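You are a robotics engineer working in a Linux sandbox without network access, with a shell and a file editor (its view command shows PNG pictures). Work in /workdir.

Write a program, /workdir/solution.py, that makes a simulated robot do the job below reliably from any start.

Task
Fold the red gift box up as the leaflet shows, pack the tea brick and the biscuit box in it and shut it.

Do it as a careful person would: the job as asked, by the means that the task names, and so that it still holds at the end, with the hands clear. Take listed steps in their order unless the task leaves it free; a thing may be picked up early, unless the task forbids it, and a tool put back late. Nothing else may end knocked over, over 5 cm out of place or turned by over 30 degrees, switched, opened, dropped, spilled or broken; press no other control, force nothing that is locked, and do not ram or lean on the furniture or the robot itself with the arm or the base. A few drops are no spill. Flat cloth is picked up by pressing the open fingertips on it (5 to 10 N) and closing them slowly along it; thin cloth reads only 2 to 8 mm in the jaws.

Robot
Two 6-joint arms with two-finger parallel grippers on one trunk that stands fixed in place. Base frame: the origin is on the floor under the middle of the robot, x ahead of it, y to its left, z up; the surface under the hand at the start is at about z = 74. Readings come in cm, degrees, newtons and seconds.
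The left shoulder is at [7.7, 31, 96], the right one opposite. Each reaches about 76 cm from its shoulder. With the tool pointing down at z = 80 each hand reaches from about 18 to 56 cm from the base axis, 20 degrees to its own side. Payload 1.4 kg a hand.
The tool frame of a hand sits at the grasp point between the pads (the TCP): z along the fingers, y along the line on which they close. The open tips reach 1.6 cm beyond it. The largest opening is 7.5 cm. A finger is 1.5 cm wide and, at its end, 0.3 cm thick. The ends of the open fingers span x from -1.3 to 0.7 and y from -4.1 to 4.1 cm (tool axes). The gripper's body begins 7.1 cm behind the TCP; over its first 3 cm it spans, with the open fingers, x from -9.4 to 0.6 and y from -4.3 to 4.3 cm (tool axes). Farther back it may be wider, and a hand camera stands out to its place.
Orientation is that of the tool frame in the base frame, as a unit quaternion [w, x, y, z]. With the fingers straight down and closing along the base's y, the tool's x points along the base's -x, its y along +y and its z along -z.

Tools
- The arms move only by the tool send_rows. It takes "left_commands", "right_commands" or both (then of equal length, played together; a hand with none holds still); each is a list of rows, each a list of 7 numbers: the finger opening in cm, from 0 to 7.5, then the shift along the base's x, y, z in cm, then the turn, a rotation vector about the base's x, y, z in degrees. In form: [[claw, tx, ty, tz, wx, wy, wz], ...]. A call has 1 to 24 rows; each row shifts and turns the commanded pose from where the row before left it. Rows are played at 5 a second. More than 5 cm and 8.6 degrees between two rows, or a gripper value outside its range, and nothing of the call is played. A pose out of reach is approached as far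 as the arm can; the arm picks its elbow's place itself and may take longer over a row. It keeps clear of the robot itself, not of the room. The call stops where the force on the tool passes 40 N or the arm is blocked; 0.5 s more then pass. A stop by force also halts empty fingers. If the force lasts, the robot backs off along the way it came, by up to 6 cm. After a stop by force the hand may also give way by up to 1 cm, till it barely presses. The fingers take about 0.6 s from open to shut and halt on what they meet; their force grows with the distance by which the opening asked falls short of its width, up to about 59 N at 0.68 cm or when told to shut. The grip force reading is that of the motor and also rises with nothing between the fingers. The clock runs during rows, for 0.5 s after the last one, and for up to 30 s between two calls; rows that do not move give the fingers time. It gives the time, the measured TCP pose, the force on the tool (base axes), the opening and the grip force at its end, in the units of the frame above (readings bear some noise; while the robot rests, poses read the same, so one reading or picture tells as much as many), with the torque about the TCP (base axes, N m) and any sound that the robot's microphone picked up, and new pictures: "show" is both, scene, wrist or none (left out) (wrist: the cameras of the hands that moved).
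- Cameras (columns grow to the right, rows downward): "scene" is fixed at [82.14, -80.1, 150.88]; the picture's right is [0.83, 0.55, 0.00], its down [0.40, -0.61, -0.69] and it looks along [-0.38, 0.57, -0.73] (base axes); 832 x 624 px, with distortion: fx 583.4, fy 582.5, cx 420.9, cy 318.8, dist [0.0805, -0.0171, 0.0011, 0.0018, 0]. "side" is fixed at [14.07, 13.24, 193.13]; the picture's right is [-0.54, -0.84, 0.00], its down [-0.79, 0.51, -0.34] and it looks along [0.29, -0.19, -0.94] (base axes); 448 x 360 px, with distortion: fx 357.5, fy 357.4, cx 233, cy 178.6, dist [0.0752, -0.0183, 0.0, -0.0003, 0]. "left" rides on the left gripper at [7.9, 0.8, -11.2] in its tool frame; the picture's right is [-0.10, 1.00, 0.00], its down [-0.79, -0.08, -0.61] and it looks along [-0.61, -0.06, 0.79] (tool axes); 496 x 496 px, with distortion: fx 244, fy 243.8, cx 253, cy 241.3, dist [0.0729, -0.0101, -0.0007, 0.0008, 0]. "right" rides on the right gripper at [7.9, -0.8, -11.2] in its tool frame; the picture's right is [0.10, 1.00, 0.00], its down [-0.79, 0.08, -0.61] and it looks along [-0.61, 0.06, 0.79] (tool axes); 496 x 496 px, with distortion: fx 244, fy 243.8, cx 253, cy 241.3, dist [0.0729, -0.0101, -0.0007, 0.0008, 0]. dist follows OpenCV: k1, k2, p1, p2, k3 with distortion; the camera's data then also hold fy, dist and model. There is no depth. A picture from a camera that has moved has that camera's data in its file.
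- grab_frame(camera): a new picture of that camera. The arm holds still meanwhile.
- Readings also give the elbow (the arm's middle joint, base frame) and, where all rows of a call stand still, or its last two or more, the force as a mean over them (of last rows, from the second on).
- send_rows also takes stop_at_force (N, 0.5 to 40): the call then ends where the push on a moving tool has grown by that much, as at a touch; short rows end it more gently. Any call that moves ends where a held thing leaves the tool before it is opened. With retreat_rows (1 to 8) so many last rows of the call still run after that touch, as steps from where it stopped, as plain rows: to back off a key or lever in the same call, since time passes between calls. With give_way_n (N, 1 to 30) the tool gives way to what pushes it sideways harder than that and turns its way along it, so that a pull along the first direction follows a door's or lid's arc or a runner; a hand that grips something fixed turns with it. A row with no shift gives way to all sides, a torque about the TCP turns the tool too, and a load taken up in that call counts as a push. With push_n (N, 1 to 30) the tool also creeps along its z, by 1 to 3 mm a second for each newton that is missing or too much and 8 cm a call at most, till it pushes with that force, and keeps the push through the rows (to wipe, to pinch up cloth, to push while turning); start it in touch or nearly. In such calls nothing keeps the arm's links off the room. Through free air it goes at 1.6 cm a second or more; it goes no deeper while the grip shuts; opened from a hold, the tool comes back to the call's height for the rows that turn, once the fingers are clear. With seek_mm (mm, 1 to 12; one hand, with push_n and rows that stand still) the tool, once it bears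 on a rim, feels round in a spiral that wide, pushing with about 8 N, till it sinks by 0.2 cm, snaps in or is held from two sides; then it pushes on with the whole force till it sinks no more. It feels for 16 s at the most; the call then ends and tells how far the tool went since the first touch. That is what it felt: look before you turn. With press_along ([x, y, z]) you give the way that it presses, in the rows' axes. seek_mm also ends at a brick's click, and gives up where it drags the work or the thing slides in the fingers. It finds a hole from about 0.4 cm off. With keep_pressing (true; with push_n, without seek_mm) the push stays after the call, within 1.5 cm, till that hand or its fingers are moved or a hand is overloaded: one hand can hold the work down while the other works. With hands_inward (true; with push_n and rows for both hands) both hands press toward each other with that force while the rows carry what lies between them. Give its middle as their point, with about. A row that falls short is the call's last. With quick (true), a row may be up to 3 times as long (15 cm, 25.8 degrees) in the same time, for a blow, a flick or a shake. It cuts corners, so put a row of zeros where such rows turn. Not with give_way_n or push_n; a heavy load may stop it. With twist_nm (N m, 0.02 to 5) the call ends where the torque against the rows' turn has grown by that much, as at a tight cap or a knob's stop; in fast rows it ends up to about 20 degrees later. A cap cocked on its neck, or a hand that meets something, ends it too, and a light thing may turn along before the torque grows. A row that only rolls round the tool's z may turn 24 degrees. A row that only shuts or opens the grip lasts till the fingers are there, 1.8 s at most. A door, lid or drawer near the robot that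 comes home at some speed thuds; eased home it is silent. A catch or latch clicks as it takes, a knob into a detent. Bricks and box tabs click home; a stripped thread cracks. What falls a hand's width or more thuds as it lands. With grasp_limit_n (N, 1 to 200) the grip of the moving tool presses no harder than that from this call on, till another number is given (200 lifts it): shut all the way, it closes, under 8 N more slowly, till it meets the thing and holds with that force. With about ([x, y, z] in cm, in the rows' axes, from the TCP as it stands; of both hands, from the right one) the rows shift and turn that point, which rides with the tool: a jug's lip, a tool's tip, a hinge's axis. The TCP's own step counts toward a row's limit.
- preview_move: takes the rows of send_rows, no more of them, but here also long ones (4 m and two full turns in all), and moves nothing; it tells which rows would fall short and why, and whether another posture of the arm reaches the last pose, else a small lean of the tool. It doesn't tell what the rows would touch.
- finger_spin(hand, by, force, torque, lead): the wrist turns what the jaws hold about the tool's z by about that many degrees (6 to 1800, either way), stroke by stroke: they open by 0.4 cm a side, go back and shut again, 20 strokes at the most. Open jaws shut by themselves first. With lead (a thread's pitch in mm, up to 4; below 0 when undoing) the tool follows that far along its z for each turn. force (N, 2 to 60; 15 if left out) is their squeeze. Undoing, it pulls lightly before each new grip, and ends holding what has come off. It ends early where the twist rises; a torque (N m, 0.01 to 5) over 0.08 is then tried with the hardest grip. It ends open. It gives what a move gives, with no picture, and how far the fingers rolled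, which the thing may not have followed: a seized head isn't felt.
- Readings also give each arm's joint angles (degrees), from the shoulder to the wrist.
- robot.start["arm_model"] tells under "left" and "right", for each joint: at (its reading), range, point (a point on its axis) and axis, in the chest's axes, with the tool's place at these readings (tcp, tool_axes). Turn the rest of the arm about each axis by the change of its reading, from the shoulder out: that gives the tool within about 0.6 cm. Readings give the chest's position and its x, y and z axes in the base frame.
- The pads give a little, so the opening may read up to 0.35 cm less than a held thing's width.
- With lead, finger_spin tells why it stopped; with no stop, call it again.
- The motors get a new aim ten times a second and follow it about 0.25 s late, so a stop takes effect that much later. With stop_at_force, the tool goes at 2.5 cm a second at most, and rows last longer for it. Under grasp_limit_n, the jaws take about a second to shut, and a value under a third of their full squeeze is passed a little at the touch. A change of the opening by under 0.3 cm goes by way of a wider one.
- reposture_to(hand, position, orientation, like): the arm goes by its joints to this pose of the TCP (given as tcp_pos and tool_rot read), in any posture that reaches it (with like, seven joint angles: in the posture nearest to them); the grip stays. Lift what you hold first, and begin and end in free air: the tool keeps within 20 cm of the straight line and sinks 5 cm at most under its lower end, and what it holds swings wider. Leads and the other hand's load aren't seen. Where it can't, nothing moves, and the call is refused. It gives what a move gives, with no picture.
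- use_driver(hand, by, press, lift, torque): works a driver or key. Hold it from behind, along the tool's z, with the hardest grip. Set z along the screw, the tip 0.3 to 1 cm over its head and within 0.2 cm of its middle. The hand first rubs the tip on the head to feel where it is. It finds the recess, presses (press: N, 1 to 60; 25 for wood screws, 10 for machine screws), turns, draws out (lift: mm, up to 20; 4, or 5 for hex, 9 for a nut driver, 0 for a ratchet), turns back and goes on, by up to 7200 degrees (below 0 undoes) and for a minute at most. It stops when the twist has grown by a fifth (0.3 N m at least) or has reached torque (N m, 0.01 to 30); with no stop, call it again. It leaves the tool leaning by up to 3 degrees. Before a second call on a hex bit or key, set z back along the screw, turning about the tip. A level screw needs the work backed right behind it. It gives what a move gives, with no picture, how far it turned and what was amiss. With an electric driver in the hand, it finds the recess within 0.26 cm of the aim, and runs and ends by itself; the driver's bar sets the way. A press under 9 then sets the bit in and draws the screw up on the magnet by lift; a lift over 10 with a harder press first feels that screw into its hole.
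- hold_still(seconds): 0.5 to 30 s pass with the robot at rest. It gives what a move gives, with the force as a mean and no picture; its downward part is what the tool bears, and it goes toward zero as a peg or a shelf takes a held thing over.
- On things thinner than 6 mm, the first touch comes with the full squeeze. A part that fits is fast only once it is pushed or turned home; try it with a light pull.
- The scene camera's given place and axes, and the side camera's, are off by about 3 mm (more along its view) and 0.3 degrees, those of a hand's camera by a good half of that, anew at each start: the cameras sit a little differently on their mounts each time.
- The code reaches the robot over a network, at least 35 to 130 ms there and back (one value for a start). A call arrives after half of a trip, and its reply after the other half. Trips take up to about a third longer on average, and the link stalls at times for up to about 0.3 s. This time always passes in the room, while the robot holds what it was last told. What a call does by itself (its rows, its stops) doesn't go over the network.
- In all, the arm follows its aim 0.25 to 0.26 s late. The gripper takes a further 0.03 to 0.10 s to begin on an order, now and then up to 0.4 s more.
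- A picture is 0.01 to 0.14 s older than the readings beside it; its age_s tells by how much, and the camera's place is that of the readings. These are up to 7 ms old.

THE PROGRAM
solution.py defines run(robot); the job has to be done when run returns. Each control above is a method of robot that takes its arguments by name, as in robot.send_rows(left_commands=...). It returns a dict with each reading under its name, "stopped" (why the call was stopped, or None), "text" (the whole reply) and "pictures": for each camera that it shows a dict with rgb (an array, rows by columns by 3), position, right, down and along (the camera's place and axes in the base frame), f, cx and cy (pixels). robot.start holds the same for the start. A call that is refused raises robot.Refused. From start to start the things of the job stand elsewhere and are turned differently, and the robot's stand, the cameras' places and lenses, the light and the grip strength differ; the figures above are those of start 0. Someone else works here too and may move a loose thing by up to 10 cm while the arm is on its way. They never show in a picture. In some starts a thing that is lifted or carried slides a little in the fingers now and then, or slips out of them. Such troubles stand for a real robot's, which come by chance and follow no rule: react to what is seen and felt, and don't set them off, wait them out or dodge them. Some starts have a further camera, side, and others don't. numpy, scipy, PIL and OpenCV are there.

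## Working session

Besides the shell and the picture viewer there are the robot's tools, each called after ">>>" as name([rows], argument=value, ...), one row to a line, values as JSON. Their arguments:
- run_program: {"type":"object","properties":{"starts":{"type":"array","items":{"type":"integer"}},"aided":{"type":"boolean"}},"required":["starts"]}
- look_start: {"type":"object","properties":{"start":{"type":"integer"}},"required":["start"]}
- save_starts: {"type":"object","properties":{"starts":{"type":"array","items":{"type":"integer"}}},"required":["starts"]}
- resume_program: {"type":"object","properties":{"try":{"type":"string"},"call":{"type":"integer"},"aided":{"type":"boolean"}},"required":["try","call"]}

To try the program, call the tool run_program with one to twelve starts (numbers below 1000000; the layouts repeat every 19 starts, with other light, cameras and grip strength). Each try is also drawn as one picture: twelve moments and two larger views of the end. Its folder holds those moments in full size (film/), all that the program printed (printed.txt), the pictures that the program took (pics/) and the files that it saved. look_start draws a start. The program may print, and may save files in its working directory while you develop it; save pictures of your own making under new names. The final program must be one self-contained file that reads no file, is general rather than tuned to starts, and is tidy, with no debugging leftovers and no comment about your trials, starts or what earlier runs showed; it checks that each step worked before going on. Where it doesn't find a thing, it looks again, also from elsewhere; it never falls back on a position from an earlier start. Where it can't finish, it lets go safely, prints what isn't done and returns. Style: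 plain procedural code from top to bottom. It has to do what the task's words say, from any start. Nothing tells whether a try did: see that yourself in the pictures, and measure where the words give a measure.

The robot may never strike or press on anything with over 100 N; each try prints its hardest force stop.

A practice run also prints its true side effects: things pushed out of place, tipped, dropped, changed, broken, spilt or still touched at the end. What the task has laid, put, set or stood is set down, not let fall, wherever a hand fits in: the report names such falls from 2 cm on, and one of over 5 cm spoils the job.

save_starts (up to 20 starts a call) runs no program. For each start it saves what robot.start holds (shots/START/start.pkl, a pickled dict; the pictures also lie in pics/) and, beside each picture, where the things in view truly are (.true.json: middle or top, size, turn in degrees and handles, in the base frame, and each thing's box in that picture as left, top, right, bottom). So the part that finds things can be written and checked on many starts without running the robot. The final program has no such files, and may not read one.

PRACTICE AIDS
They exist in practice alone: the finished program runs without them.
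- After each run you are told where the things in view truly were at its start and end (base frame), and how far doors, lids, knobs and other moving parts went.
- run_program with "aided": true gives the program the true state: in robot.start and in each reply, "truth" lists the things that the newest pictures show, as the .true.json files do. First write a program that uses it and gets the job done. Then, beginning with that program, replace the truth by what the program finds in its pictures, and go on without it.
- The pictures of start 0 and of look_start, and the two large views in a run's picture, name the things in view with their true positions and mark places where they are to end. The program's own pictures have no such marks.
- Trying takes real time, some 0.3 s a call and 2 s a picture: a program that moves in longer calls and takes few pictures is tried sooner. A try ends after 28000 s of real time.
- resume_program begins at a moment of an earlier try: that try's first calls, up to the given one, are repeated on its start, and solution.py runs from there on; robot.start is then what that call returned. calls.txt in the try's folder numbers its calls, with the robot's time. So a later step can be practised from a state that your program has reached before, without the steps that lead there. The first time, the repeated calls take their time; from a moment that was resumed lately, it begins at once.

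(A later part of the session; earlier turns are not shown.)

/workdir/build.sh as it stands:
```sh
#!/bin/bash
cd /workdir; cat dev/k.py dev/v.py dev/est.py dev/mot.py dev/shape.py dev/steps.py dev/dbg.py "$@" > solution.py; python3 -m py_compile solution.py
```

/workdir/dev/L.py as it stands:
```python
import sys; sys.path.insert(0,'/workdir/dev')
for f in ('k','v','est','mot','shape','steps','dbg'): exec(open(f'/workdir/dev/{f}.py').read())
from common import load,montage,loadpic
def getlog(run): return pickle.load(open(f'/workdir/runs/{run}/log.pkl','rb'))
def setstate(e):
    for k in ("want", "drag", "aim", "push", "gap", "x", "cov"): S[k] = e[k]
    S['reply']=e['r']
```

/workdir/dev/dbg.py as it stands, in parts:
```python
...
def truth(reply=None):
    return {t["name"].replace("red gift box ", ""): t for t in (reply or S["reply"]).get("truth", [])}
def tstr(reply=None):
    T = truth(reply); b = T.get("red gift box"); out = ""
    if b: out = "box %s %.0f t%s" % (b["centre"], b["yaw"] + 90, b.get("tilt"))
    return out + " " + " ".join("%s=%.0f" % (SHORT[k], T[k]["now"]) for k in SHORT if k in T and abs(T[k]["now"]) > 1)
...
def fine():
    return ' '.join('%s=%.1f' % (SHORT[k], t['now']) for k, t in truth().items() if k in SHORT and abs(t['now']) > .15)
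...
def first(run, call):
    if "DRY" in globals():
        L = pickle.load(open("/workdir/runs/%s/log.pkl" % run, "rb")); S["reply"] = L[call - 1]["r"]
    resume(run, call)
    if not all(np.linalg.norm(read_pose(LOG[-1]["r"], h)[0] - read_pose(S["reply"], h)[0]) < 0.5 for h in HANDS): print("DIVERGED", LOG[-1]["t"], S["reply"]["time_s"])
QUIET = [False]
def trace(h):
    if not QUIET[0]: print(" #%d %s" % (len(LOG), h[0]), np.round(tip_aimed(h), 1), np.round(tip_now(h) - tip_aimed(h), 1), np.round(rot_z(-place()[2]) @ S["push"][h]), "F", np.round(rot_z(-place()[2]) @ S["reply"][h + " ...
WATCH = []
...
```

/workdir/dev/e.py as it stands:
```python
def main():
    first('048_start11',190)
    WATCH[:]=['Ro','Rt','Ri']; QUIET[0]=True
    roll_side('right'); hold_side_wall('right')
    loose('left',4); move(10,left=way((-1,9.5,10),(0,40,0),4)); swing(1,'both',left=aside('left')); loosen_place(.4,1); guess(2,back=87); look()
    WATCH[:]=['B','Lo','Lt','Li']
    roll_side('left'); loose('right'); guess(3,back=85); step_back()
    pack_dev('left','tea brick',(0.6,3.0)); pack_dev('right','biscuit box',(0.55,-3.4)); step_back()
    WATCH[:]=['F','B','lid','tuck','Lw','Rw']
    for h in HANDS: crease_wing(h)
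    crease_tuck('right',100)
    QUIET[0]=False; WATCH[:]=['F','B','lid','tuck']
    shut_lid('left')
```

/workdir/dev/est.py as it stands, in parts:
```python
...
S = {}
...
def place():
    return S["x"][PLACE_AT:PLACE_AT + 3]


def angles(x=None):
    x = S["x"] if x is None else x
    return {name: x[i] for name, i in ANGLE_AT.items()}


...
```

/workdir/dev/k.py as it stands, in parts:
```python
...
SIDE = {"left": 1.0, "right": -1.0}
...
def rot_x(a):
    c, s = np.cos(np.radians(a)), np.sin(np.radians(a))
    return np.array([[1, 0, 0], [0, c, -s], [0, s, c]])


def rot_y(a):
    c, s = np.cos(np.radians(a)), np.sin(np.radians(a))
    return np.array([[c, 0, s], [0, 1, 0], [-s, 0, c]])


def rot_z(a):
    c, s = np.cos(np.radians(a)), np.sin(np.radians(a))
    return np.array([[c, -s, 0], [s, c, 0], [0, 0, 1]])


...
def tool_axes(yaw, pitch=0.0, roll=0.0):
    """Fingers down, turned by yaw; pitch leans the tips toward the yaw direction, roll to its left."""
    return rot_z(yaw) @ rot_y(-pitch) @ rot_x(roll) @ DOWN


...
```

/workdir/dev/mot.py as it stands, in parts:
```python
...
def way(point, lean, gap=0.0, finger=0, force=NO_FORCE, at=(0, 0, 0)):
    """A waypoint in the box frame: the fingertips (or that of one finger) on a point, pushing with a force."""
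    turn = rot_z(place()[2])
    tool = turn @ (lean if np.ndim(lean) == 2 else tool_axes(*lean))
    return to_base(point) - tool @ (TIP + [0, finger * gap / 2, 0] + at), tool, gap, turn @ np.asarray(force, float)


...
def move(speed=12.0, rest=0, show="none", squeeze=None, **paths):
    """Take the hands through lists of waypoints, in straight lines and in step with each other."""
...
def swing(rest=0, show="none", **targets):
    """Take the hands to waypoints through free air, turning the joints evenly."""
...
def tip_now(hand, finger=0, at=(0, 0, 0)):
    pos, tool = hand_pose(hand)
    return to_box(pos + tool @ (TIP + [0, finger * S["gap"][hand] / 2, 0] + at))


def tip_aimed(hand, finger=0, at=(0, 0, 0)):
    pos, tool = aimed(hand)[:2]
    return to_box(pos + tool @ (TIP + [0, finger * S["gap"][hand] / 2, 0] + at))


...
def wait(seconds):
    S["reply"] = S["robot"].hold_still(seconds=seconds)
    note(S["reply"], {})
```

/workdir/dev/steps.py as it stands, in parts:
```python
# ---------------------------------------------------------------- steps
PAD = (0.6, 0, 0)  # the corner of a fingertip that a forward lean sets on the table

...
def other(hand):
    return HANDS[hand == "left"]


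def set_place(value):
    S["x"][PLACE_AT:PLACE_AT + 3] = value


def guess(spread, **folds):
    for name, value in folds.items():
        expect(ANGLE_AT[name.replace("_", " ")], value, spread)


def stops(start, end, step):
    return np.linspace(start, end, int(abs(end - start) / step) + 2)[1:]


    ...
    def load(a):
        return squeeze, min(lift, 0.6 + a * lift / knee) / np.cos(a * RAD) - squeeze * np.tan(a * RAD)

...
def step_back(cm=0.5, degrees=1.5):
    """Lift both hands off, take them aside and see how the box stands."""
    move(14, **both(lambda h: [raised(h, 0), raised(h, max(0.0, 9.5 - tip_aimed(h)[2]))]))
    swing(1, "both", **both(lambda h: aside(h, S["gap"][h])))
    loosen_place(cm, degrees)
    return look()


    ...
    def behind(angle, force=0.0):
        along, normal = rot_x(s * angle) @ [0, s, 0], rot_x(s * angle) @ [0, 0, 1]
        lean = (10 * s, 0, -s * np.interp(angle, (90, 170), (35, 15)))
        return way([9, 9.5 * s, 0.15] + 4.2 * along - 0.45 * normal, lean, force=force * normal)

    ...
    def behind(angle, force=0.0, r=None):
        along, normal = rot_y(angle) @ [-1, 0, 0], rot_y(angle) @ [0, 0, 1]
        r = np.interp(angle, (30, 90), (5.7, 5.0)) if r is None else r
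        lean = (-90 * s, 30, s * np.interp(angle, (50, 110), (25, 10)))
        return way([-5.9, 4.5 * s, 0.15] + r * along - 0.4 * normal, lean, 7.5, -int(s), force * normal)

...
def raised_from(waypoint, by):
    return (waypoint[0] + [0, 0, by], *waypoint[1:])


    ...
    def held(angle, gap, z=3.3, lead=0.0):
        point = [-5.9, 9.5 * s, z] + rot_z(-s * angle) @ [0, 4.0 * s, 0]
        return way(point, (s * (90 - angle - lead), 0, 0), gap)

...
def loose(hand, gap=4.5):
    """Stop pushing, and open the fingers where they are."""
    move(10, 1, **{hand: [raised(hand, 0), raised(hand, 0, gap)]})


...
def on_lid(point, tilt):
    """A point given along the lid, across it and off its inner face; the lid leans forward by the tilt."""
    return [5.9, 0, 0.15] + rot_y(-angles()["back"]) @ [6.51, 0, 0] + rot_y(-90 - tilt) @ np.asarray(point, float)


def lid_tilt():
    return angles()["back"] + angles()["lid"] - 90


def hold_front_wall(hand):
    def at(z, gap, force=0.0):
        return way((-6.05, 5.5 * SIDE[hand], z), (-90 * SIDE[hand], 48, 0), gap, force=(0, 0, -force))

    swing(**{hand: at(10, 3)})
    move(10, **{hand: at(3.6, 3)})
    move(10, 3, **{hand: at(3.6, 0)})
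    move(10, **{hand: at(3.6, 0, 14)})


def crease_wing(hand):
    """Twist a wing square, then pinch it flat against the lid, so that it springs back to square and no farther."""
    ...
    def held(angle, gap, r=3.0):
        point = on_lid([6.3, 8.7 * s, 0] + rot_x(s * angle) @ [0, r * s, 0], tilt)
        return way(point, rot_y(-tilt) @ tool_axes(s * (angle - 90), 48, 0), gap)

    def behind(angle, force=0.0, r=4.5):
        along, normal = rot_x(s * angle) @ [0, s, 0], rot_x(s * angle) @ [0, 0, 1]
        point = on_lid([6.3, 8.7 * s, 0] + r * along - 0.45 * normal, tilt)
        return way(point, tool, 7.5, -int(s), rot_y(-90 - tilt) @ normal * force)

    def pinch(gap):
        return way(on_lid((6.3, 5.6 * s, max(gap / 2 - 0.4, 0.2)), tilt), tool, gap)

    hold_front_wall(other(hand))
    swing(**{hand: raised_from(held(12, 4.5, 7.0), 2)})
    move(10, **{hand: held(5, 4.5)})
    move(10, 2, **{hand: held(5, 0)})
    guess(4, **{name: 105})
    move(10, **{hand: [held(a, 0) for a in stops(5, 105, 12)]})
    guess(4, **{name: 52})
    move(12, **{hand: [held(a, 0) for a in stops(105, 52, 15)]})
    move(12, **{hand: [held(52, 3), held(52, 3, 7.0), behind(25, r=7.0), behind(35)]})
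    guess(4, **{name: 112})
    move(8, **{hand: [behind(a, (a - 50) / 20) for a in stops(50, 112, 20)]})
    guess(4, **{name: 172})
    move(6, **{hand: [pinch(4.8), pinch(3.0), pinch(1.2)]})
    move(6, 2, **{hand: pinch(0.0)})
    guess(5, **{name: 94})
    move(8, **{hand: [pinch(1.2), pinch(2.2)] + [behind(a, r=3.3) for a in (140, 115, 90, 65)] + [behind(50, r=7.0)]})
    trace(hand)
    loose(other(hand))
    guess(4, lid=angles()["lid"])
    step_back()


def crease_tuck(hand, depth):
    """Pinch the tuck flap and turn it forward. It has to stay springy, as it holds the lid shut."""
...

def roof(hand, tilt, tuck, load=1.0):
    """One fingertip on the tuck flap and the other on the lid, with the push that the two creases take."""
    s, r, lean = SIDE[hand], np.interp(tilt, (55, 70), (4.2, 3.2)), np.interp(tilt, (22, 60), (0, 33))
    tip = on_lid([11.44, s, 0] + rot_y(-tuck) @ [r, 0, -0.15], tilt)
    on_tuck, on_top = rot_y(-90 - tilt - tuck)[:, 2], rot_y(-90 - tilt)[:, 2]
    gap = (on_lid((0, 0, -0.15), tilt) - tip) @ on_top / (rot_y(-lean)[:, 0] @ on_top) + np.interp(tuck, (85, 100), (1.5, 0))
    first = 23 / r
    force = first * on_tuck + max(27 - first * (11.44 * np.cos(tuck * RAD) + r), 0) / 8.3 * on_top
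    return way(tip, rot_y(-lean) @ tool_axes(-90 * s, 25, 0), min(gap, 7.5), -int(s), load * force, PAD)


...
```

```bash
cd /workdir
python3 - <<'E'
s=open('dev/steps.py').read()
a=s.index('def roof(')
s=s[:a]+'''def roof(hand, tilt, tuck, force, r=3.6):
    """One fingertip on the tuck flap, pushing toward the lid's hinge, and the other on the lid."""
    s, lean = SIDE[hand], np.interp(tilt, (22, 60), (0, 33))
    tip, hinge = on_lid([11.44, -s, 0] + rot_y(-tuck) @ [r, 0, -0.15], tilt), on_lid((0, -s, -0.15), tilt)
    inward, normal = (hinge - tip) / np.linalg.norm(hinge - tip), rot_y(-90 - tilt)[:, 2]
    gap = (hinge - tip) @ normal / (rot_y(-lean)[:, 0] @ normal) + np.interp(tuck, (85, 100), (1.5, 0))
    push = force * inward + min(force / 3, 1.6) * rot_y(90) @ inward
    return way(tip, rot_y(-lean) @ tool_axes(-90 * s, 25, 0), min(gap, 7.5), -int(s), push, PAD)


def on_top_of_lid(hand, tilt, lean, force):
    s = SIDE[hand]
    return way(on_lid((8.6, -s, -0.15), tilt), rot_y(-lean) @ tool_axes(-90 * s, 25, 0), 6.0, int(s),
               force * rot_y(-90 - tilt)[:, 2], PAD)


def behind_box(hand, out, force=0.0, aside=0.0):
    """Both open fingers against the back wall."""
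    s = SIDE[hand]
    return way((7.1 + out, (2.6 + aside) * s, 5.4 + aside / 2), (0, -8, -36 * s), 7.5, -int(s), (-force, 0, 0))


def shut_lid(hand):
    """Fold the tuck flap in with one finger while the other brings the lid down; the other hand backs the box."""
    stop, start, tuck = other(hand), lid_tilt(), angles()["tuck"]
    swing(**{stop: behind_box(stop, 2, aside=10), hand: raised_from(roof(hand, start, tuck - 14, 0, 4.6), 3)})
    move(8, **{stop: [behind_box(stop, 2), behind_box(stop, 0)], hand: roof(hand, start, tuck - 14, 0, 4.6)})
    move(8, **{hand: [roof(hand, start + 5, 75, 2, 4.1), roof(hand, start + 10, 92, 3.5)]})
    trace(hand)
    for tilt, tuck, force in ((14, 101, 4.5), (28, 106, 5.5), (42, 111, 6.5), (52, 113, 7), (61, 113, 7), (69, 111, 6)):
        guess(4, lid=tilt + 90 - angles()["back"], tuck=tuck)
        push = roof(hand, tilt, tuck, force)
        move(6, **{hand: push, stop: behind_box(stop, 0, max((rot_z(-place()[2]) @ push[3])[0] - 1, 0))})
        trace(hand)
    move(6, **{hand: [on_top_of_lid(hand, 71, 15, 2), on_top_of_lid(hand, 73, -5, 2)], stop: behind_box(stop, 0.3)})
    trace(hand)
    guess(3, lid=180 - angles()["back"], tuck=90)
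    move(3, **{hand: on_top_of_lid(hand, 90, -8, 5)})
    trace(hand)
    wait(12)
    move(8, **{stop: [behind_box(stop, 2), behind_box(stop, 2, aside=10)], hand: on_top_of_lid(hand, 72, -8, 0)})
    trace(hand)
    step_back()
'''
open('dev/steps.py','w').write(s)
E
./build.sh dev/e.py && python3 dev/dry.py 11 -v | tail -17 | cut -c1-150; python3 -c "
exec(open('/workdir/dev/k.py').read()); print(rot_y(90)@[.97,0,-.24])"
```

```text
#252 look 1.00 [38.2 10.9 -0.5] ([38.2, 10.9], -1.0, 0) F 90/88 B 85/89 LFe 88/91 LBe 94/91 Lo 90/0 Lt 90/4 Li 90/12 RFe 91/? RBe 95/? Ro 90/? Rt 90/1
#269 look 1.00 [38.2 10.9 -0.5] ([38.2, 10.9], -1.0, 0) F 90/88 B 85/89 LFe 88/91 LBe 94/91 Lo 90/0 Lt 90/4 Li 90/12 Lw 94/0 RFe 91/? RBe 95/? Ro 90/?
#286 look 1.00 [38.2 10.9 -0.5] ([38.2, 10.9], -1.0, 0) F 90/88 B 85/89 LFe 88/91 LBe 94/91 Lo 90/0 Lt 90/4 Li 90/12 Lw 94/0 RFe 91/? RBe 95/? Ro 90/?
#302 look 1.00 [38.2 10.9 -0.5] ([38.2, 10.9], -1.0, 0) F 90/88 B 85/89 tuck 52/? LFe 88/91 LBe 94/91 Lo 90/0 Lt 90/4 Li 90/12 Lw 94/0 RFe 91/? RBe 95
 #305 l [ 4.2 -1.5 18. ] [-0. -0.  0.] [ 0. -0. -4.] F [0. 2. 6.] g4.57 B=89 F=88
 #306 l [ 2.3 -1.5 16.6] [ 0. -0.  0.] [ 1. -0. -5.] F [0. 2. 6.] g3.83 B=89 F=88
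 #307 l [ 0.3 -1.5 14.8] [0. 0. 0.] [ 3.  0. -5.] F [0. 2. 6.] g3.96 B=89 F=88
 #308 l [-1.2 -1.5 12.8] [ 0. -0.  0.] [ 5. -0. -5.] F [0. 2. 6.] g3.92 B=89 F=88
 #309 l [-2.  -1.5 11.3] [-0.  0.  0.] [ 6. -0. -4.] F [0. 2. 6.] g3.92 B=89 F=88
 #310 l [-2.5 -1.5  9.9] [-0. -0.  0.] [ 7.  0. -3.] F [0. 2. 6.] g3.99 B=89 F=88
 #311 l [-2.7 -1.5  8.5] [ 0.  0. -0.] [ 6. -0. -2.] F [0. 2. 6.] g4.41 B=89 F=88
 #312 l [-4.8 -1.7  9.8] [-0.  0.  0.] [-1. -0. -2.] F [0. 2. 6.] g6.00 B=89 F=88
 #313 l [-5.1 -1.5  7.5] [-0. -0.  0.] [-0. -0. -5.] F [0. 2. 6.] g6.00 B=89 F=88
 #315 l [-4.6 -1.5 10.1] [0. 0. 0.] [0. 0. 0.] F [0. 2. 6.] g6.00 B=89 F=88
#317 look 1.00 [38.2 10.9 -0.5] ([38.2, 10.9], -1.0, 0) F 90/88 B 85/89 lid 95/-0 tuck 90/? LFe 88/91 LBe 94/91 Lo 90/0 Lt 90/4 Li 90/12 Lw 94/0 RFe 9

dry calls 124 time 654
[-0.24  0.   -0.97]
```

```bash
cd /workdir && cp dev/e.py dev/e_190.py && cat > dev/e.py <<'E'
def main():
    first('054_start11',303)
    print(tstr())
    WATCH[:]=['F','B','lid','tuck']
    shut_lid('left')
E
./build.sh dev/e.py && python3 dev/dry.py 11
```

```text
dry calls 14 time 668
```

>>> resume_program(try="054_start11", call=303, aided=true)

```text
start 11: the program ran to its end; ended at 632 s after 1 calls; force stops 0; side effects: none; picture: runs/055_start11/film.png
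truly, at the start (base frame, cm): red gift box middle [37.1, 5.5, 74.1], turned -77.0 degrees; tea brick middle [39.8, 43.6, 75.0], turned 19.0 degrees; red gift box inside top [37.5, 5.6, 74.3], turned -77.0 degrees; biscuit box middle [48.0, -23.2, 74.9], turned -136.0 degrees; red gift box left inner wall middle [32.4, 25.1, 74.1], turned to 0.0 degrees (shut 90.0, open 0.0); red gift box left wall top middle [33.2, 21.7, 74.1], turned to 0.0 degrees (shut 90.0, open 0.0); red gift box right inner wall middle [41.7, -14.2, 74.1], turned to 0.0 degrees (shut 90.0, open 0.0); red gift box left outer wall middle [34.1, 18.2, 74.1], turned to -0.0 degrees (shut 90.0, open 0.0); red gift box left front ear middle [25.5, 15.2, 74.1], turned to -0.0 degrees (shut 90.0, open 0.0); red gift box right wall top middle [40.9, -10.8, 74.1], turned to 0.0 degrees (shut 90.0, open 0.0); red gift box right front ear middle [31.1, -8.4, 74.1], turned to -0.0 degrees (shut 90.0, open 0.0); red gift box left back ear middle [43.1, 19.4, 74.1], turned to 0.0 degrees (shut 90.0, open 0.0)
truly, at the end (base frame, cm): red gift box middle [36.7, 17.0, 74.1], turned -85.0 degrees; tea brick middle [44.9, 45.8, 75.0], turned 0.0 degrees; red gift box inside top [37.1, 17.0, 74.3], turned -85.0 degrees; biscuit box middle [45.0, -42.6, 74.9], turned -180.0 degrees; red gift box tuck flap middle [43.5, 17.5, 94.6], turned to 34.9 degrees (shut 90.0, open 0.0); red gift box right lid wing middle [45.0, 6.5, 86.4], turned to 0.3 degrees (shut 90.0, open 0.0); red gift box lid middle [44.1, 17.6, 86.3], turned to -0.8 degrees (shut 90.0, open 0.0); red gift box right back ear middle [41.1, 7.8, 77.5], turned to 89.9 degrees (shut 90.0, open 0.0); red gift box right wall top middle [37.5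, 7.5, 80.7], turned to 84.1 degrees (shut 90.0, open 0.0); red gift box right outer wall middle [37.5, 7.1, 77.4], turned to 89.6 degrees (shut 90.0, open 0.0); red gift box right inner wall middle [37.4, 7.8, 77.5], turned to 95.2 degrees (shut 90.0, open 0.0); red gift box right front ear middle [33.9, 7.2, 77.5], turned to 89.8 degrees (shut 90.0, open 0.0); red gift box left lid wing middle [43.1, 28.6, 86.4], turned to 0.7 degrees (shut 90.0, open 0.0); red gift box back wall middle [43.0, 17.5, 77.4], turned to 83.4 degrees (shut 90.0, open 0.0); red gift box left back ear middle [39.6, 26.6, 77.5], turned to 92.5 degrees (shut 90.0, open 0.0); red gift box front wall middle [30.5, 16.5, 77.4], turned to 83.6 degrees (shut 90.0, open 0.0)
truly, parts that move: red gift box left inner wall turns from 90 (shut) to 0 (open) degrees: 0 at the start, 0 to 109.6 on the way, 64.1 at the end; red gift box left wall top turns from 90 (shut) to 0 (open) degrees: 0 at the start, 0 to 99.2 on the way, 55.9 at the end; red gift box right inner wall turns from 90 (shut) to 0 (open) degrees: 0 at the start, 0 to 109.7 on the way, 95.2 at the end; red gift box left outer wall turns from 90 (shut) to 0 (open) degrees: -0 at the start, -0 to 90.4 on the way, 41 at the end; red gift box left front ear turns from 90 (shut) to 0 (open) degrees: -0 at the start, -0 to 130.4 on the way, 86.1 at the end; red gift box right wall top turns from 90 (shut) to 0 (open) degrees: 0 at the start, 0 to 99.1 on the way, 84.1 at the end; red gift box right front ear turns from 90 (shut) to 0 (open) degrees: -0 at the start, -0 to 91.9 on the way, 89.8 at the end; red gift box left back ear turns from 90 (shut) to 0 (open) degrees: 0 at the start, 0 to 133.6 on the way, 92.5 at the end
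DIVERGED 632.2 628.6
box [36.7, 17.0, 74.1] 5 t0 tuck=35 LFe=86 LBe=92 RFe=90 Lo=41 Lt=56 Li=64 Ro=90 Rt=84
TROUBLE row 11 (row 11: joint 4 at its end (1 is at the shoulder); short by 0.8 cm and 1.0 degrees)
```

```bash
cd /workdir && cp dev/e_190.py dev/e.py && cat dev/e.py && ./build.sh dev/e.py && python3 dev/dry.py 11 && ls runs | tail -3
```

```text
def main():
    first('048_start11',190)
    WATCH[:]=['Ro','Rt','Ri']; QUIET[0]=True
    roll_side('right'); hold_side_wall('right')
    loose('left',4); move(10,left=way((-1,9.5,10),(0,40,0),4)); swing(1,'both',left=aside('left')); loosen_place(.4,1); guess(2,back=87); look()
    WATCH[:]=['B','Lo','Lt','Li']
    roll_side('left'); loose('right'); guess(3,back=85); step_back()
    pack_dev('left','tea brick',(0.6,3.0)); pack_dev('right','biscuit box',(0.55,-3.4)); step_back()
    WATCH[:]=['F','B','lid','tuck','Lw','Rw']
    for h in HANDS: crease_wing(h)
    crease_tuck('right',100)
    QUIET[0]=False; WATCH[:]=['F','B','lid','tuck']
    shut_lid('left')
dry calls 124 time 654
053_start11
054_start11
055_start11
```

>>> resume_program(try="048_start11", call=190, aided=true)

```text
start 11: the program ran to its end; ended at 667 s after 130 calls; force stops 0; side effects: gift box lid is still touched; gift box flap is still touched; picture: runs/056_start11/film.png
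truly, at the start (base frame, cm): red gift box middle [37.1, 5.5, 74.1], turned -77.0 degrees; tea brick middle [39.8, 43.6, 75.0], turned 19.0 degrees; red gift box inside top [37.5, 5.6, 74.3], turned -77.0 degrees; biscuit box middle [48.0, -23.2, 74.9], turned -136.0 degrees; red gift box left inner wall middle [32.4, 25.1, 74.1], turned to 0.0 degrees (shut 90.0, open 0.0); red gift box left wall top middle [33.2, 21.7, 74.1], turned to 0.0 degrees (shut 90.0, open 0.0); red gift box right inner wall middle [41.7, -14.2, 74.1], turned to 0.0 degrees (shut 90.0, open 0.0); red gift box left outer wall middle [34.1, 18.2, 74.1], turned to -0.0 degrees (shut 90.0, open 0.0); red gift box left front ear middle [25.5, 15.2, 74.1], turned to -0.0 degrees (shut 90.0, open 0.0); red gift box right wall top middle [40.9, -10.8, 74.1], turned to 0.0 degrees (shut 90.0, open 0.0); red gift box right front ear middle [31.1, -8.4, 74.1], turned to -0.0 degrees (shut 90.0, open 0.0); red gift box left back ear middle [43.1, 19.4, 74.1], turned to 0.0 degrees (shut 90.0, open 0.0)
truly, at the end (base frame, cm): red gift box middle [36.2, 25.7, 74.1], turned -52.0 degrees; tea brick middle [35.2, 28.8, 75.3], turned 38.0 degrees; biscuit box middle [39.0, 22.9, 75.2], turned -142.0 degrees; red gift box tuck flap middle [39.4, 28.3, 93.1], turned to 71.0 degrees (shut 90.0, open 0.0); red gift box left lid wing middle [34.2, 35.1, 86.5], turned to 92.4 degrees (shut 90.0, open 0.0); red gift box lid middle [41.4, 29.9, 86.4], turned to 4.4 degrees (shut 90.0, open 0.0); red gift box left wall top middle [30.3, 33.2, 80.7], turned to 86.9 degrees (shut 90.0, open 0.0); red gift box left back ear middle [33.1, 35.4, 77.5], turned to 89.5 degrees (shut 90.0, open 0.0); red gift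 box back wall middle [41.1, 29.6, 77.4], turned to 84.3 degrees (shut 90.0, open 0.0); red gift box right lid wing middle [46.3, 20.7, 86.5], turned to 50.6 degrees (shut 90.0, open 0.0); red gift box left inner wall middle [30.5, 32.9, 77.5], turned to 92.5 degrees (shut 90.0, open 0.0); red gift box left outer wall middle [30.1, 33.4, 77.4], turned to 89.6 degrees (shut 90.0, open 0.0); red gift box left front ear middle [27.7, 31.1, 77.3], turned to 89.5 degrees (shut 90.0, open 0.0); red gift box front wall middle [31.5, 22.0, 77.4], turned to 89.6 degrees (shut 90.0, open 0.0); red gift box right wall top middle [42.1, 18.3, 80.6], turned to 91.1 degrees (shut 90.0, open 0.0); red gift box right back ear middle [44.9, 20.5, 77.5], turned to 89.5 degrees (shut 90.0, open 0.0)
truly, parts that move: red gift box left inner wall turns from 90 (shut) to 0 (open) degrees: 0 at the start, 0 to 99 on the way, 92.5 at the end; red gift box left wall top turns from 90 (shut) to 0 (open) degrees: 0 at the start, 0 to 99.2 on the way, 86.9 at the end; red gift box right inner wall turns from 90 (shut) to 0 (open) degrees: 0 at the start, 0 to 109.4 on the way, 88.3 at the end; red gift box left outer wall turns from 90 (shut) to 0 (open) degrees: -0 at the start, -0 to 90.4 on the way, 89.6 at the end; red gift box left front ear turns from 90 (shut) to 0 (open) degrees: -0 at the start, -0 to 91.2 on the way, 89.5 at the end; red gift box right wall top turns from 90 (shut) to 0 (open) degrees: 0 at the start, 0 to 99.1 on the way, 91.1 at the end; red gift box right front ear turns from 90 (shut) to 0 (open) degrees: -0 at the start, -0 to 91.9 on the way, 89.5 at the end; red gift box left back ear turns from 90 (shut) to 0 (open) degrees: 0 at the start, 0 to 92.1 on the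 way, 89.5 at the end
   ! heard click, click
#210 look 0.59 [38.2 11.  -0.8] ([38.3, 10.9], -1.0, 0) F 90/87 B 89/89 LFe 88/91 LBe 94/? Lt 15/? Li 3/12 RFe 91/90 RBe 95/90 Ro 90/90 Rt 90/81 Ri 90/100
   ! heard click, click
#232 look 0.47 [38.4 11.1 -0.6] ([38.5, 11.1], 0.0, 0) F 90/? B 89/? LFe 88/90 LBe 94/? Lo 90/90 Lt 90/86 Li 90/93 RFe 91/90 RBe 95/90 Ro 91/90 Rt 90/81 Ri 90/98
tea brick (array([0.66, 2.77, 1.3 ]), -1.0)
biscuit box (array([ 0.53, -3.94,  1.2 ]), 180.0)
#255 look 0.46 [38.5 11.2 -0.5] ([38.5, 11.1], 0.0, 0) F 90/? B 89/? LFe 88/90 LBe 94/90 Lo 91/90 Lt 90/86 Li 90/93 RFe 91/90 RBe 95/90 Ro 91/90 Rt 90/81 Ri 90/98
#272 look 0.47 [38.8 10.9  0. ] ([38.8, 10.9], 0.0, 0) F 90/? B 89/? LFe 88/90 LBe 94/? Lo 91/90 Lt 90/86 Li 90/93 Lw 94/93 RFe 91/90 RBe 95/90 Ro 91/90 Rt 90/82 Ri 90/97
#289 look 0.41 [39.4 10.9  0.5] ([39.4, 11.0], 1.0, 0) F 90/? B 88/? lid -5/? LFe 88/90 LBe 94/90 Lo 91/90 Lt 90/86 Li 90/93 Lw 93/93 RFe 91/90 RBe 95/90 Ro 91/90 Rt 90/82 Ri 90/97 Rw 94/54
#305 look 0.30 [39.8 10.9 -0.2] ([39.6, 11.0], 0.0, 0) F 90/? B 88/? lid -5/? tuck 52/? LFe 88/90 LBe 94/90 Lo 91/90 Lt 90/87 Li 90/92 Lw 93/93 RFe 91/90 RBe 95/90 Ro 91/90 Rt 90/82 Ri 90/97 Rw 94/54
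 #308 l [ 4.2 -1.5 18.2] [ 0.3 -0.1  0.4] [ 0. -0. -4.] F [ 4. -1.  4.] g4.57 tuck=83 B=84 lid=12 F=90
 #309 l [ 1.9 -1.5 16.6] [ 0.7 -0.1  0.6] [ 1. -0. -5.] F [ 1. -0.  5.] g3.80 tuck=96 lid=20 B=84 F=90
 #310 l [-0.  -1.5 14.8] [ 2.  -0.1  1. ] [ 3. -0. -5.] F [ 2. -0.  4.] g3.97 tuck=117 lid=19 B=84 F=90
 #311 l [-1.5 -1.5 12.8] [ 3.3 -0.2  2.3] [ 5.  0. -5.] F [ 2. -1.  4.] g3.97 tuck=134 lid=20 B=84 F=90
 #312 l [-2.3 -1.5 11.3] [ 4.  -0.4  3.6] [ 6. -0. -4.] F [2. 0. 6.] g3.93 tuck=145 lid=20 B=84 F=90
 #313 l [-2.9 -1.5  9.9] [ 4.8 -0.5  4.9] [ 7.  0. -3.] F [1. 1. 6.] g3.96 tuck=154 lid=21 B=84 F=90
 #314 l [-3.  -1.5  8.6] [ 5.2 -0.8  5.7] [ 6.  0. -2.] F [-1.  3.  9.] g4.39 tuck=159 lid=22 B=84 F=90
 #315 l [-5.2 -1.7  9.8] [ 2.7 -0.7  1.5] [-1. -0. -2.] F [-2.  1.  5.] g6.03 lid=5 tuck=91 B=84 F=90
 #316 l [-5.4 -1.5  7.5] [ 5.  -1.3  3.1] [-0. -0. -5.] F [ 1.  2. 16.] g6.05 lid=25 tuck=94 B=84 F=90
 #318 l [-5.  -1.5 10.1] [ 1.7 -0.8  1.7] [0. 0. 0.] F [ 0. -0.  3.] g6.02 lid=2 tuck=90 B=84 F=90
#320 look 0.01 [39.6 11.   0. ] ([36.2, 25.7], 38.0, 0) F 90/90 B 88/84 lid 92/4 tuck 90/71 LFe 88/90 LBe 94/90 Lo 91/90 Lt 90/87 Li 90/92 Lw 93/92 RFe 91/? RBe 95/90 Ro 91/? Rt 90/91 Ri 90/? Rw 94/51
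TROUBLE the box is not where it should be
```

```bash
cd /workdir && cat > /tmp/w3.py <<'E'
exec(open('/workdir/dev/L.py').read())
for run,h,a,b in (('056','right',278,288),('054','right',276,286),('056','left',261,270)):
  L=pickle.load(open('/workdir/runs/%s_start11/log.pkl'%run,'rb')); s=SIDE[h]
  for i in range(a,b):
    e=L[i-1]; T=truth(e['r']); setstate(e); S['x']=S['x'].copy()
    bx=T['red gift box']; est=place().copy(); d=tip_now(h)-tip_aimed(h); Best=angles()['back'],angles()['lid']; set_place([*bx['centre'][:2],bx['yaw']+90])
    g=lambda k:T[k]['now'] if k in T else -99
    S['gap']={**S['gap'],h:e['r'][h+'_finger_gap']}
    print(run,i,'dplace',np.round(est-place(),1),'B %.0f/%.0f lid %.0f/%.0f w %.0f'%(Best[0],g('back wall'),Best[1],g('lid'),g(h+' lid wing')),np.round(tip_now(h,-int(s)),1),np.round(tip_now(h,int(s)),1),'d',np.round(d,1),e['r']['stopped'] or '')
E
python3 /tmp/w3.py
```

```text
056 278 dplace [-0.3  0.   0. ] B 89/-99 lid -2/-1 w 0 [  3.2 -11.9  12.3] [  7.7 -12.3  12.1] d [-0.6 -0.2 -0.7] 
056 279 dplace [-0.3  0.   0. ] B 89/-99 lid -2/1 w 5 [  5.7 -12.   12.2] [  5.9 -12.1  12.2] d [-0.1 -0.4 -0.7] 
056 280 dplace [-0.3  0.1  1. ] B 89/-99 lid -2/-0 w 104 [ 3.1 -7.7 12.4] [ 3.  -8.  12.4] d [-0.4 -0.1 -0.7] 
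056 281 dplace [-0.3  0.1  1. ] B 89/-99 lid -2/0 w 52 [  3.6 -10.6  12.5] [  3.7 -10.7  12.5] d [-0.2 -0.5 -0.6] 
056 282 dplace [-0.3  0.1  1. ] B 89/87 lid -2/-99 w 52 [  3.8 -12.9  12.2] [ 11.3 -12.9  11.9] d [-0.5 -0.3 -0.8] 
056 283 dplace [-0.3  0.1  1. ] B 89/-99 lid -2/-1 w 108 [ 1.7 -7.4 12.5] [ 9.2 -7.2 12.3] d [-0.2 -0.1 -0.5] 
056 284 dplace [-0.6 -0.1 -1. ] B 89/-99 lid -2/-1 w 104 [ 1.4 -6.  12.3] [ 6.9 -6.1 11.7] d [-1.2 -0.5 -0.9] 
056 285 dplace [-0.6 -0.1 -1. ] B 89/-99 lid -2/-1 w 104 [ 1.6 -6.  12.3] [ 7.  -6.1 11.7] d [-1.2 -0.3 -0.9] 
056 286 dplace [-0.6 -0.1 -1. ] B 89/-99 lid -2/-99 w 54 [ -0.2 -13.9  12.4] [  7.3 -14.   12. ] d [-0.7 -0.3 -0.8] 
056 287 dplace [-0.6 -0.1 -1. ] B 89/-99 lid -2/-99 w 54 [ -0.2 -13.9  12.4] [  7.3 -14.   12. ] d [-0.8 -0.3 -0.8] 
054 276 dplace [ 0.  -0.  -0.1] B 88/-99 lid -1/-99 w 0 [  4.1 -11.9  12.8] [  8.6 -12.3  12.6] d [-0.1 -0.2 -0.3] 
054 277 dplace [-0.1 -0.  -0.1] B 88/-99 lid -1/-99 w 5 [  5.9 -11.9  12.7] [  6.1 -12.   12.7] d [-0.1 -0.2 -0.3] 
054 278 dplace [-0.1 -0.  -0.1] B 88/-99 lid -1/-0 w 104 [ 3.2 -7.8 12.9] [ 3.2 -8.  12.9] d [-0.3  0.1 -0.2] 
054 279 dplace [-0.1 -0.  -0.1] B 88/-99 lid -1/-0 w 52 [  3.7 -10.6  12.8] [  3.9 -10.7  12.8] d [-0.1 -0.3 -0.2] 
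054 280 dplace [-0.1 -0.  -0.1] B 88/86 lid -1/-99 w 52 [  4.2 -13.   12.8] [ 11.7 -13.   12.3] d [-0.1 -0.1 -0.3] 
054 281 dplace [-0.1 -0.  -0.1] B 88/-99 lid -1/-2 w 109 [ 2.2 -7.4 12.9] [ 9.7 -7.4 12.7] d [ 0.1  0.1 -0.2] 
054 282 dplace [-0.1 -0.  -0.1] B 88/-99 lid -1/-2 w 161 [ 5.4 -6.2 12.4] [ 6.6 -6.3 12.3] d [-0.  -0.8 -0.6] 
054 283 dplace [-0.1 -0.  -0.1] B 88/-99 lid -1/0 w 172 [ 5.7 -6.3 12.3] [ 6.2 -6.3 12.3] d [-0.2 -0.6 -0.6] 
054 284 dplace [-0.1 -0.  -0.1] B 88/-99 lid -1/-99 w 93 [  1.2 -13.7  12.8] [  8.6 -13.7  12.4] d [-0.2 -0.1 -0.4] 
054 285 dplace [-0.1 -0.1  0.9] B 88/-99 lid -1/-99 w 93 [  1.4 -13.8  12.8] [  8.9 -13.6  12.4] d [-0.2 -0.1 -0.4] 
056 261 dplace [-0.2  0.2 -0.5] B 89/-99 lid 0/-0 w 0 [ 4.  11.6 13.4] [ 8.5 12.  13.3] d [ 0.4 -0.2  0.4] 
056 262 dplace [-0.2  0.2 -0.5] B 89/-99 lid 0/0 w 4 [ 6.2 11.7 13.3] [ 6.4 11.7 13.3] d [ 0.5 -0.1  0.4] 
056 263 dplace [-0.2  0.2 -0.5] B 89/-99 lid 0/1 w 104 [ 3.6  7.9 13.6] [ 3.6  8.1 13.6] d [ 0.5 -0.   0.6] 
056 264 dplace [-0.2  0.2 -0.5] B 89/-99 lid 0/1 w 52 [ 4.1 10.4 13.6] [ 4.2 10.6 13.6] d [0.5 0.  0.6] 
056 265 dplace [-0.2  0.2 -0.5] B 89/87 lid 0/-99 w 52 [ 4.1 12.8 13.1] [11.6 12.7 12.8] d [ 0.2 -0.2  0.1] 
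056 266 dplace [-0.2  0.2 -0.5] B 89/-99 lid 0/1 w 114 [ 2.5  7.3 13.5] [ 9.9  7.2 13.5] d [ 0.8 -0.3  0.5] 
056 267 dplace [-0.2  0.2 -0.5] B 89/-99 lid 0/-0 w 164 [ 5.5  6.1 13.3] [ 6.6  6.1 13.2] d [0.3 0.4 0.3] 
056 268 dplace [-0.2  0.2 -0.5] B 89/-99 lid 0/1 w 172 [ 5.9  6.1 13.3] [ 6.5  6.1 13.3] d [0.4 0.4 0.3] 
056 269 dplace [-0.2  0.2 -0.5] B 89/87 lid 0/-99 w 93 [ 1.2 13.3 13.3] [ 8.6 13.2 13. ] d [ 0.2 -0.2  0.2] 
```

```bash
cd /workdir
python3 - <<'E'
s=open('dev/steps.py').read()
s=s.replace('''    def behind(angle, force=0.0, r=4.5):
        along, normal = rot_x(s * angle) @ [0, s, 0], rot_x(s * angle) @ [0, 0, 1]
        point = on_lid([6.3, 8.7 * s, 0] + r * along - 0.45 * normal, tilt)
        return way(point, tool, 7.5, -int(s), rot_y(-90 - tilt) @ normal * force)
''','''    def behind(angle, force=0.0, r=3.7):
        along, normal = rot_x(s * angle) @ [0, s, 0], rot_x(s * angle) @ [0, 0, 1]
        point = [6.3, 8.7 * s, 0] + r * along - 0.45 * normal
        gap = point[2] + np.interp(angle, (100, 125, 150), (3.5, 1.0, 0.4))
        return way(on_lid(point, tilt), tool, min(gap, 7.5), -int(s), (0, normal[1] * force, 0))
''')
a=s.index("    move(12, **{hand: [held(52, 3), held(52, 3, 7.0)")
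b=s.index("    loose(other(hand))\n    guess(4, lid=angles()[\"lid\"])\n    step_back()\n\n\ndef crease_tuck")
s=s[:a]+'''    move(12, **{hand: [held(52, 3), held(52, 3, 7.0), behind(25, r=7.0), behind(35)]})
    guess(4, **{name: 172})
    move(8, **{hand: [behind(a, min((a - 45) / 16, 4.5)) for a in stops(50, 155, 18)]})
    trace(hand)
    move(6, 2, **{hand: pinch(0.0)})
    trace(hand)
    wait(2)
    guess(4, **{name: 99})
    move(8, **{hand: [pinch(1.2)] + [behind(a, r=3.3) for a in (150, 125, 100, 70)] + [behind(50, r=7.0)]})
    trace(hand)
'''+s[b:]
s=s.replace('''    loose(other(hand))
    guess(4, lid=angles()["lid"])
    step_back()


def crease_tuck''','''    loose(other(hand))
    guess(1.5, back=85, lid=0)
    step_back()


def crease_tuck''')
s=s.replace('''    move(10, 3, **{hand: at(3.6, 0)})
    move(10, **{hand: at(3.6, 0, 14)})''','''    move(10, 3, **{hand: at(3.6, 0)})
    if np.linalg.norm(place()[:2] - WORK_PLACE[:2]) > 0.6 or abs(place()[2] - WORK_PLACE[2]) > 2:
        set_place(WORK_PLACE)
        move(3, 1, **{hand: at(3.6, 0)})
    move(10, **{hand: at(3.6, 0, 14)})''')
s=s.replace('''PAD = (0.6''','''WORK_PLACE = np.array([38.3, 11.0, 0.0])  # where both arms reach all round the box
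PAD = (0.6''')
open('dev/steps.py','w').write(s)
s=open('dev/e.py').read()
s=s.replace("    WATCH[:]=['F','B','lid','tuck','Lw','Rw']\n","    QUIET[0]=False; WATCH[:]=['lid','Lw','Rw']\n")
open('dev/e.py','w').write(s)
E
./build.sh dev/e.py && python3 dev/dry.py 11
```

```text
dry calls 122 time 656
```

>>> resume_program(try="048_start11", call=190, aided=true)

```text
start 11: the program ran to its end; ended at 681 s after 139 calls; force stops 0; side effects: none; picture: runs/057_start11/film.png
truly, at the start (base frame, cm): red gift box middle [37.1, 5.5, 74.1], turned -77.0 degrees; tea brick middle [39.8, 43.6, 75.0], turned 19.0 degrees; red gift box inside top [37.5, 5.6, 74.3], turned -77.0 degrees; biscuit box middle [48.0, -23.2, 74.9], turned -136.0 degrees; red gift box left inner wall middle [32.4, 25.1, 74.1], turned to 0.0 degrees (shut 90.0, open 0.0); red gift box left wall top middle [33.2, 21.7, 74.1], turned to 0.0 degrees (shut 90.0, open 0.0); red gift box right inner wall middle [41.7, -14.2, 74.1], turned to 0.0 degrees (shut 90.0, open 0.0); red gift box left outer wall middle [34.1, 18.2, 74.1], turned to -0.0 degrees (shut 90.0, open 0.0); red gift box left front ear middle [25.5, 15.2, 74.1], turned to -0.0 degrees (shut 90.0, open 0.0); red gift box right wall top middle [40.9, -10.8, 74.1], turned to 0.0 degrees (shut 90.0, open 0.0); red gift box right front ear middle [31.1, -8.4, 74.1], turned to -0.0 degrees (shut 90.0, open 0.0); red gift box left back ear middle [43.1, 19.4, 74.1], turned to 0.0 degrees (shut 90.0, open 0.0)
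truly, at the end (base frame, cm): red gift box middle [38.6, 11.5, 74.1], turned -94.0 degrees; tea brick middle [39.2, 14.4, 75.3], turned -4.0 degrees; red gift box inside top [39.0, 11.4, 74.3], turned -94.0 degrees; biscuit box middle [38.8, 7.6, 75.2], turned 177.0 degrees; red gift box left lid wing middle [39.7, 19.8, 82.4], turned to 97.6 degrees (shut 90.0, open 0.0); red gift box left wall top middle [39.3, 21.0, 80.7], turned to 88.2 degrees (shut 90.0, open 0.0); red gift box right lid wing middle [38.5, 3.1, 82.3], turned to 97.6 degrees (shut 90.0, open 0.0); red gift box right wall top middle [37.9, 2.0, 80.7], turned to 82.3 degrees (shut 90.0, open 0.0); red gift box left front ear middle [36.0, 21.2, 77.3], turned to 89.5 degrees (shut 90.0, open 0.0); red gift box left outer wall middle [39.3, 21.3, 77.4], turned to 89.6 degrees (shut 90.0, open 0.0); red gift box left inner wall middle [39.3, 20.6, 77.5], turned to 91.2 degrees (shut 90.0, open 0.0); red gift box right outer wall middle [37.9, 1.6, 77.4], turned to 89.6 degrees (shut 90.0, open 0.0); red gift box right front ear middle [34.6, 2.2, 77.3], turned to 89.5 degrees (shut 90.0, open 0.0); red gift box right inner wall middle [38.0, 2.3, 77.5], turned to 97.0 degrees (shut 90.0, open 0.0); red gift box left back ear middle [42.9, 20.7, 77.5], turned to 89.5 degrees (shut 90.0, open 0.0); red gift box right back ear middle [41.5, 1.7, 77.5], turned to 89.5 degrees (shut 90.0, open 0.0)
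truly, parts that move: red gift box left inner wall turns from 90 (shut) to 0 (open) degrees: 0 at the start, 0 to 99.4 on the way, 91.2 at the end; red gift box left wall top turns from 90 (shut) to 0 (open) degrees: 0 at the start, 0 to 99.3 on the way, 88.2 at the end; red gift box right inner wall turns from 90 (shut) to 0 (open) degrees: 0 at the start, 0 to 110.1 on the way, 97 at the end; red gift box left outer wall turns from 90 (shut) to 0 (open) degrees: -0 at the start, -0.1 to 90.4 on the way, 89.6 at the end; red gift box left front ear turns from 90 (shut) to 0 (open) degrees: -0 at the start, -0 to 91.2 on the way, 89.5 at the end; red gift box right wall top turns from 90 (shut) to 0 (open) degrees: 0 at the start, 0 to 99 on the way, 82.3 at the end; red gift box right front ear turns from 90 (shut) to 0 (open) degrees: -0 at the start, -0 to 91.9 on the way, 89.5 at the end; red gift box left back ear turns from 90 (shut) to 0 (open) degrees: 0 at the start, 0 to 92.1 on the way, 89.5 at the end
.  -0.3] ([38.6, 10.9], 0.0, 0) F 90/? B 88/? LFe 88/90 LBe 94/90 Lo 91/90 Lt 90/87 Li 90/92 RFe 91/90 RBe 95/90 Ro 91/90 Rt 90/82 Ri 90/98
 #274 l [ 5.6  5.5 13. ] [0.1 0.  0.1] [ 0. -2.  0.] F [ 0.  3. -1.] g2.35 Lw=148
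 #275 l [ 6.2  5.5 13. ] [0.2 0.1 0.1] [0. 0. 0.] F [0. 0. 0.] g0.65 Lw=172 lid=2
 #277 l [ 5.1 13.4 13. ] [-0.1 -0.1  0. ] [0. 0. 0.] F [-0. -1.  0.] g7.44 Lw=98
#280 look 0.47 [38.9 10.8 -0. ] ([38.9, 10.8], 0.0, 0) F 90/? B 86/? LFe 88/90 LBe 94/90 Lo 91/90 Lt 90/87 Li 90/92 Lw 99/98 RFe 91/90 RBe 95/90 Ro 91/90 Rt 90/82 Ri 90/97
 #292 r [ 5.8 -5.5 13. ] [-0.1 -0.6 -0.5] [0. 2. 0.] F [-4. -5.  1.] g2.15 Rw=147 lid=2
 #293 r [ 6.2 -5.4 12.9] [-0.1 -0.6 -0.5] [0. 0. 0.] F [-2. -2.  0.] g0.54 Rw=172 lid=4
 #295 r [  5.3 -13.5  13. ] [-0.7 -0.3 -0.8] [0. 0. 0.] F [ 0.  2. -2.] g7.51 Rw=98 Lw=98
#298 look 0.47 [38.7 11.  -1.3] ([38.6, 11.0], -1.0, 0) F 90/? B 86/? LFe 88/90 LBe 94/90 Lo 91/90 Lt 90/88 Li 90/92 Lw 99/98 RFe 91/90 RBe 95/90 Ro 91/90 Rt 90/82 Ri 90/97 Rw 99/98
 #308 r [ 6.4 -3.  17.9] [-0.5 -0.5  0. ] [0. 0. 0.] F [-2. -4.  2.] g0.19 Rw=98 Lw=98
#314 look 0.21 [38.9 11.1 -1.8] ([38.8, 11.1], -2.0, 0) F 90/? B 86/? tuck 52/? LFe 88/90 LBe 94/90 Lo 91/90 Lt 90/88 Li 90/91 Lw 99/98 RFe 91/90 RBe 95/90 Ro 91/90 Rt 90/82 Ri 90/97 Rw 99/98
 #317 l [ 4.  -1.5 18. ] [ 0.  -0.   0.2] [ 0.  0. -4.] F [ 4. -2.  5.] g4.56 tuck=89 B=84 lid=12 F=89
 #318 l [ 2.1 -1.5 16.6] [0.2 0.  0.2] [ 1. -0. -5.] F [ 3. -1.  5.] g3.88 tuck=101 lid=20 B=84 F=89
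 #319 l [ 0.2 -1.5 14.8] [0.4 0.1 0.2] [ 3.  0. -5.] F [ 1. -0.  5.] g3.96 tuck=109 lid=31 B=84 F=89
 #320 l [-1.3 -1.5 12.8] [0.9 0.1 0.9] [ 5. -0. -5.] F [-1.  0.  7.] g3.96 tuck=115 lid=40 B=84 F=89
 #321 l [-2.1 -1.5 11.3] [0.7 0.2 1.2] [ 6.  0. -4.] F [-3. -0.  5.] g3.99 tuck=115 lid=50 B=84 F=89
 #322 l [-2.7 -1.5  9.9] [0.5 0.2 0.8] [ 7. -0. -3.] F [-7.  0.  8.] g3.98 tuck=115 lid=62 B=84 F=89
 #323 l [-2.8 -1.5  8.6] [0.5 0.1 0.6] [ 6.  0. -2.] F [-4.  1.  2.] g4.33 tuck=115 lid=71 B=84 F=89
 #324 l [-4.9 -1.7  9.8] [ 0.4 -0.1  0. ] [-1.  0. -2.] F [-2.  1.  2.] g5.95 tuck=66 lid=77 B=85 F=89
 #325 l [-5.2 -1.5  7.5] [ 0.3 -0.2  0.5] [-0. -0. -5.] F [-2.  0. 10.] g5.95 tuck=37 lid=91 F=89 B=85
 #327 l [-4.7 -1.5 10.1] [ 0.4 -0.3  0.3] [0. 0. 0.] F [ 0. -0. -1.] g5.94 tuck=53 lid=75 F=89 B=85
#329 look 0.56 [38.6 11.5 -4.2] ([38.6, 11.5], -4.0, 0) F 90/? B 87/? lid 94/? tuck 90/? LFe 88/90 LBe 94/90 Lo 91/90 Lt 90/88 Li 90/91 Lw 99/98 RFe 90/90 RBe 95/90 Ro 91/90 Rt 90/82 Ri 90/97 Rw 99/98
```

```bash
cd /workdir
python3 - <<'E'
s=open('dev/steps.py').read()
s=s.replace("min(force / 3, 1.6)","min(force / 2.5, 2.4)")
s=s.replace("def on_top_of_lid(hand, tilt, lean, force):","def on_top_of_lid(hand, tilt, lean, force, gap=6.0):").replace("tool_axes(-90 * s, 25, 0), 6.0, int(s),","tool_axes(-90 * s, 25, 0), gap, int(s),")
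s=s.replace("(61, 113, 7), (69, 111, 6)):","(61, 113, 7), (70, 112, 6)):")
s=s.replace('''    move(6, **{hand: [on_top_of_lid(hand, 71, 15, 2), on_top_of_lid(hand, 73, -5, 2)], stop: behind_box(stop, 0.3)})
    trace(hand)
''','''    move(4, **{hand: on_top_of_lid(hand, 77, 17, 4.5, 4.4), stop: behind_box(stop, 0.3)})
    trace(hand)
    move(6, **{hand: on_top_of_lid(hand, 82, -3, 4.5)})
    trace(hand)
''')
s=s.replace('''on_top_of_lid(hand, 90, -8, 5)})
    trace(hand)
    wait(12)''','''on_top_of_lid(hand, 90, -8, 7)})
    trace(hand)
    wait(20)''')
s=s.replace('''    for tilt, tuck, force in ((14, 101, 4.5), (28, 106, 5.5), (42, 111, 6.5), (52, 113, 7), (61, 113, 7), (70, 112, 6)):
''','''    for tilt, tuck, force in ((14, 101, 4.5), (28, 106, 5.5), (42, 111, 6.5), (52, 113, 7), (61, 113, 7), (70, 112, 6)):
        if tilt < start + 10:
            continue
''')
s=s.replace("move(8, **{hand: [roof(hand, start + 5, 75, 2, 4.1), roof(hand, start + 10, 92, 3.5)]})","move(8, **{hand: [roof(hand, min(start + 5, 45), 75, 2, 4.1), roof(hand, min(start + 10, 45), 92, 3.5)]})")
open('dev/steps.py','w').write(s)
s=open('dev/e.py').read()
s=s.replace("    QUIET[0]=False; WATCH[:]=['lid','Lw','Rw']\n","")
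s+='''    T=truth(); print(fine())
    if 'lid' in T and T['lid']['now']<80:
        guess(1,lid=T['lid']['now'],tuck=T['tuck flap']['now'],back=85); shut_lid('left')
'''
open('dev/e.py','w').write(s)
E
./build.sh dev/e.py && python3 dev/dry.py 11
```

```text
Traceback (most recent call last):
  File "/workdir/dev/dry.py", line 107, in <module>
    with contextlib.redirect_stdout(buf): G['run'](m)
                                          ~~~~~~~~^^^
  File "solution.py", line 1239, in run
    main()
    ~~~~^^
  File "solution.py", line 1300, in main
    guess(1,lid=T['lid']['now'],tuck=T['tuck flap']['now'],back=85); shut_lid('left')
                                     ~^^^^^^^^^^^^^
KeyError: 'tuck flap'
```

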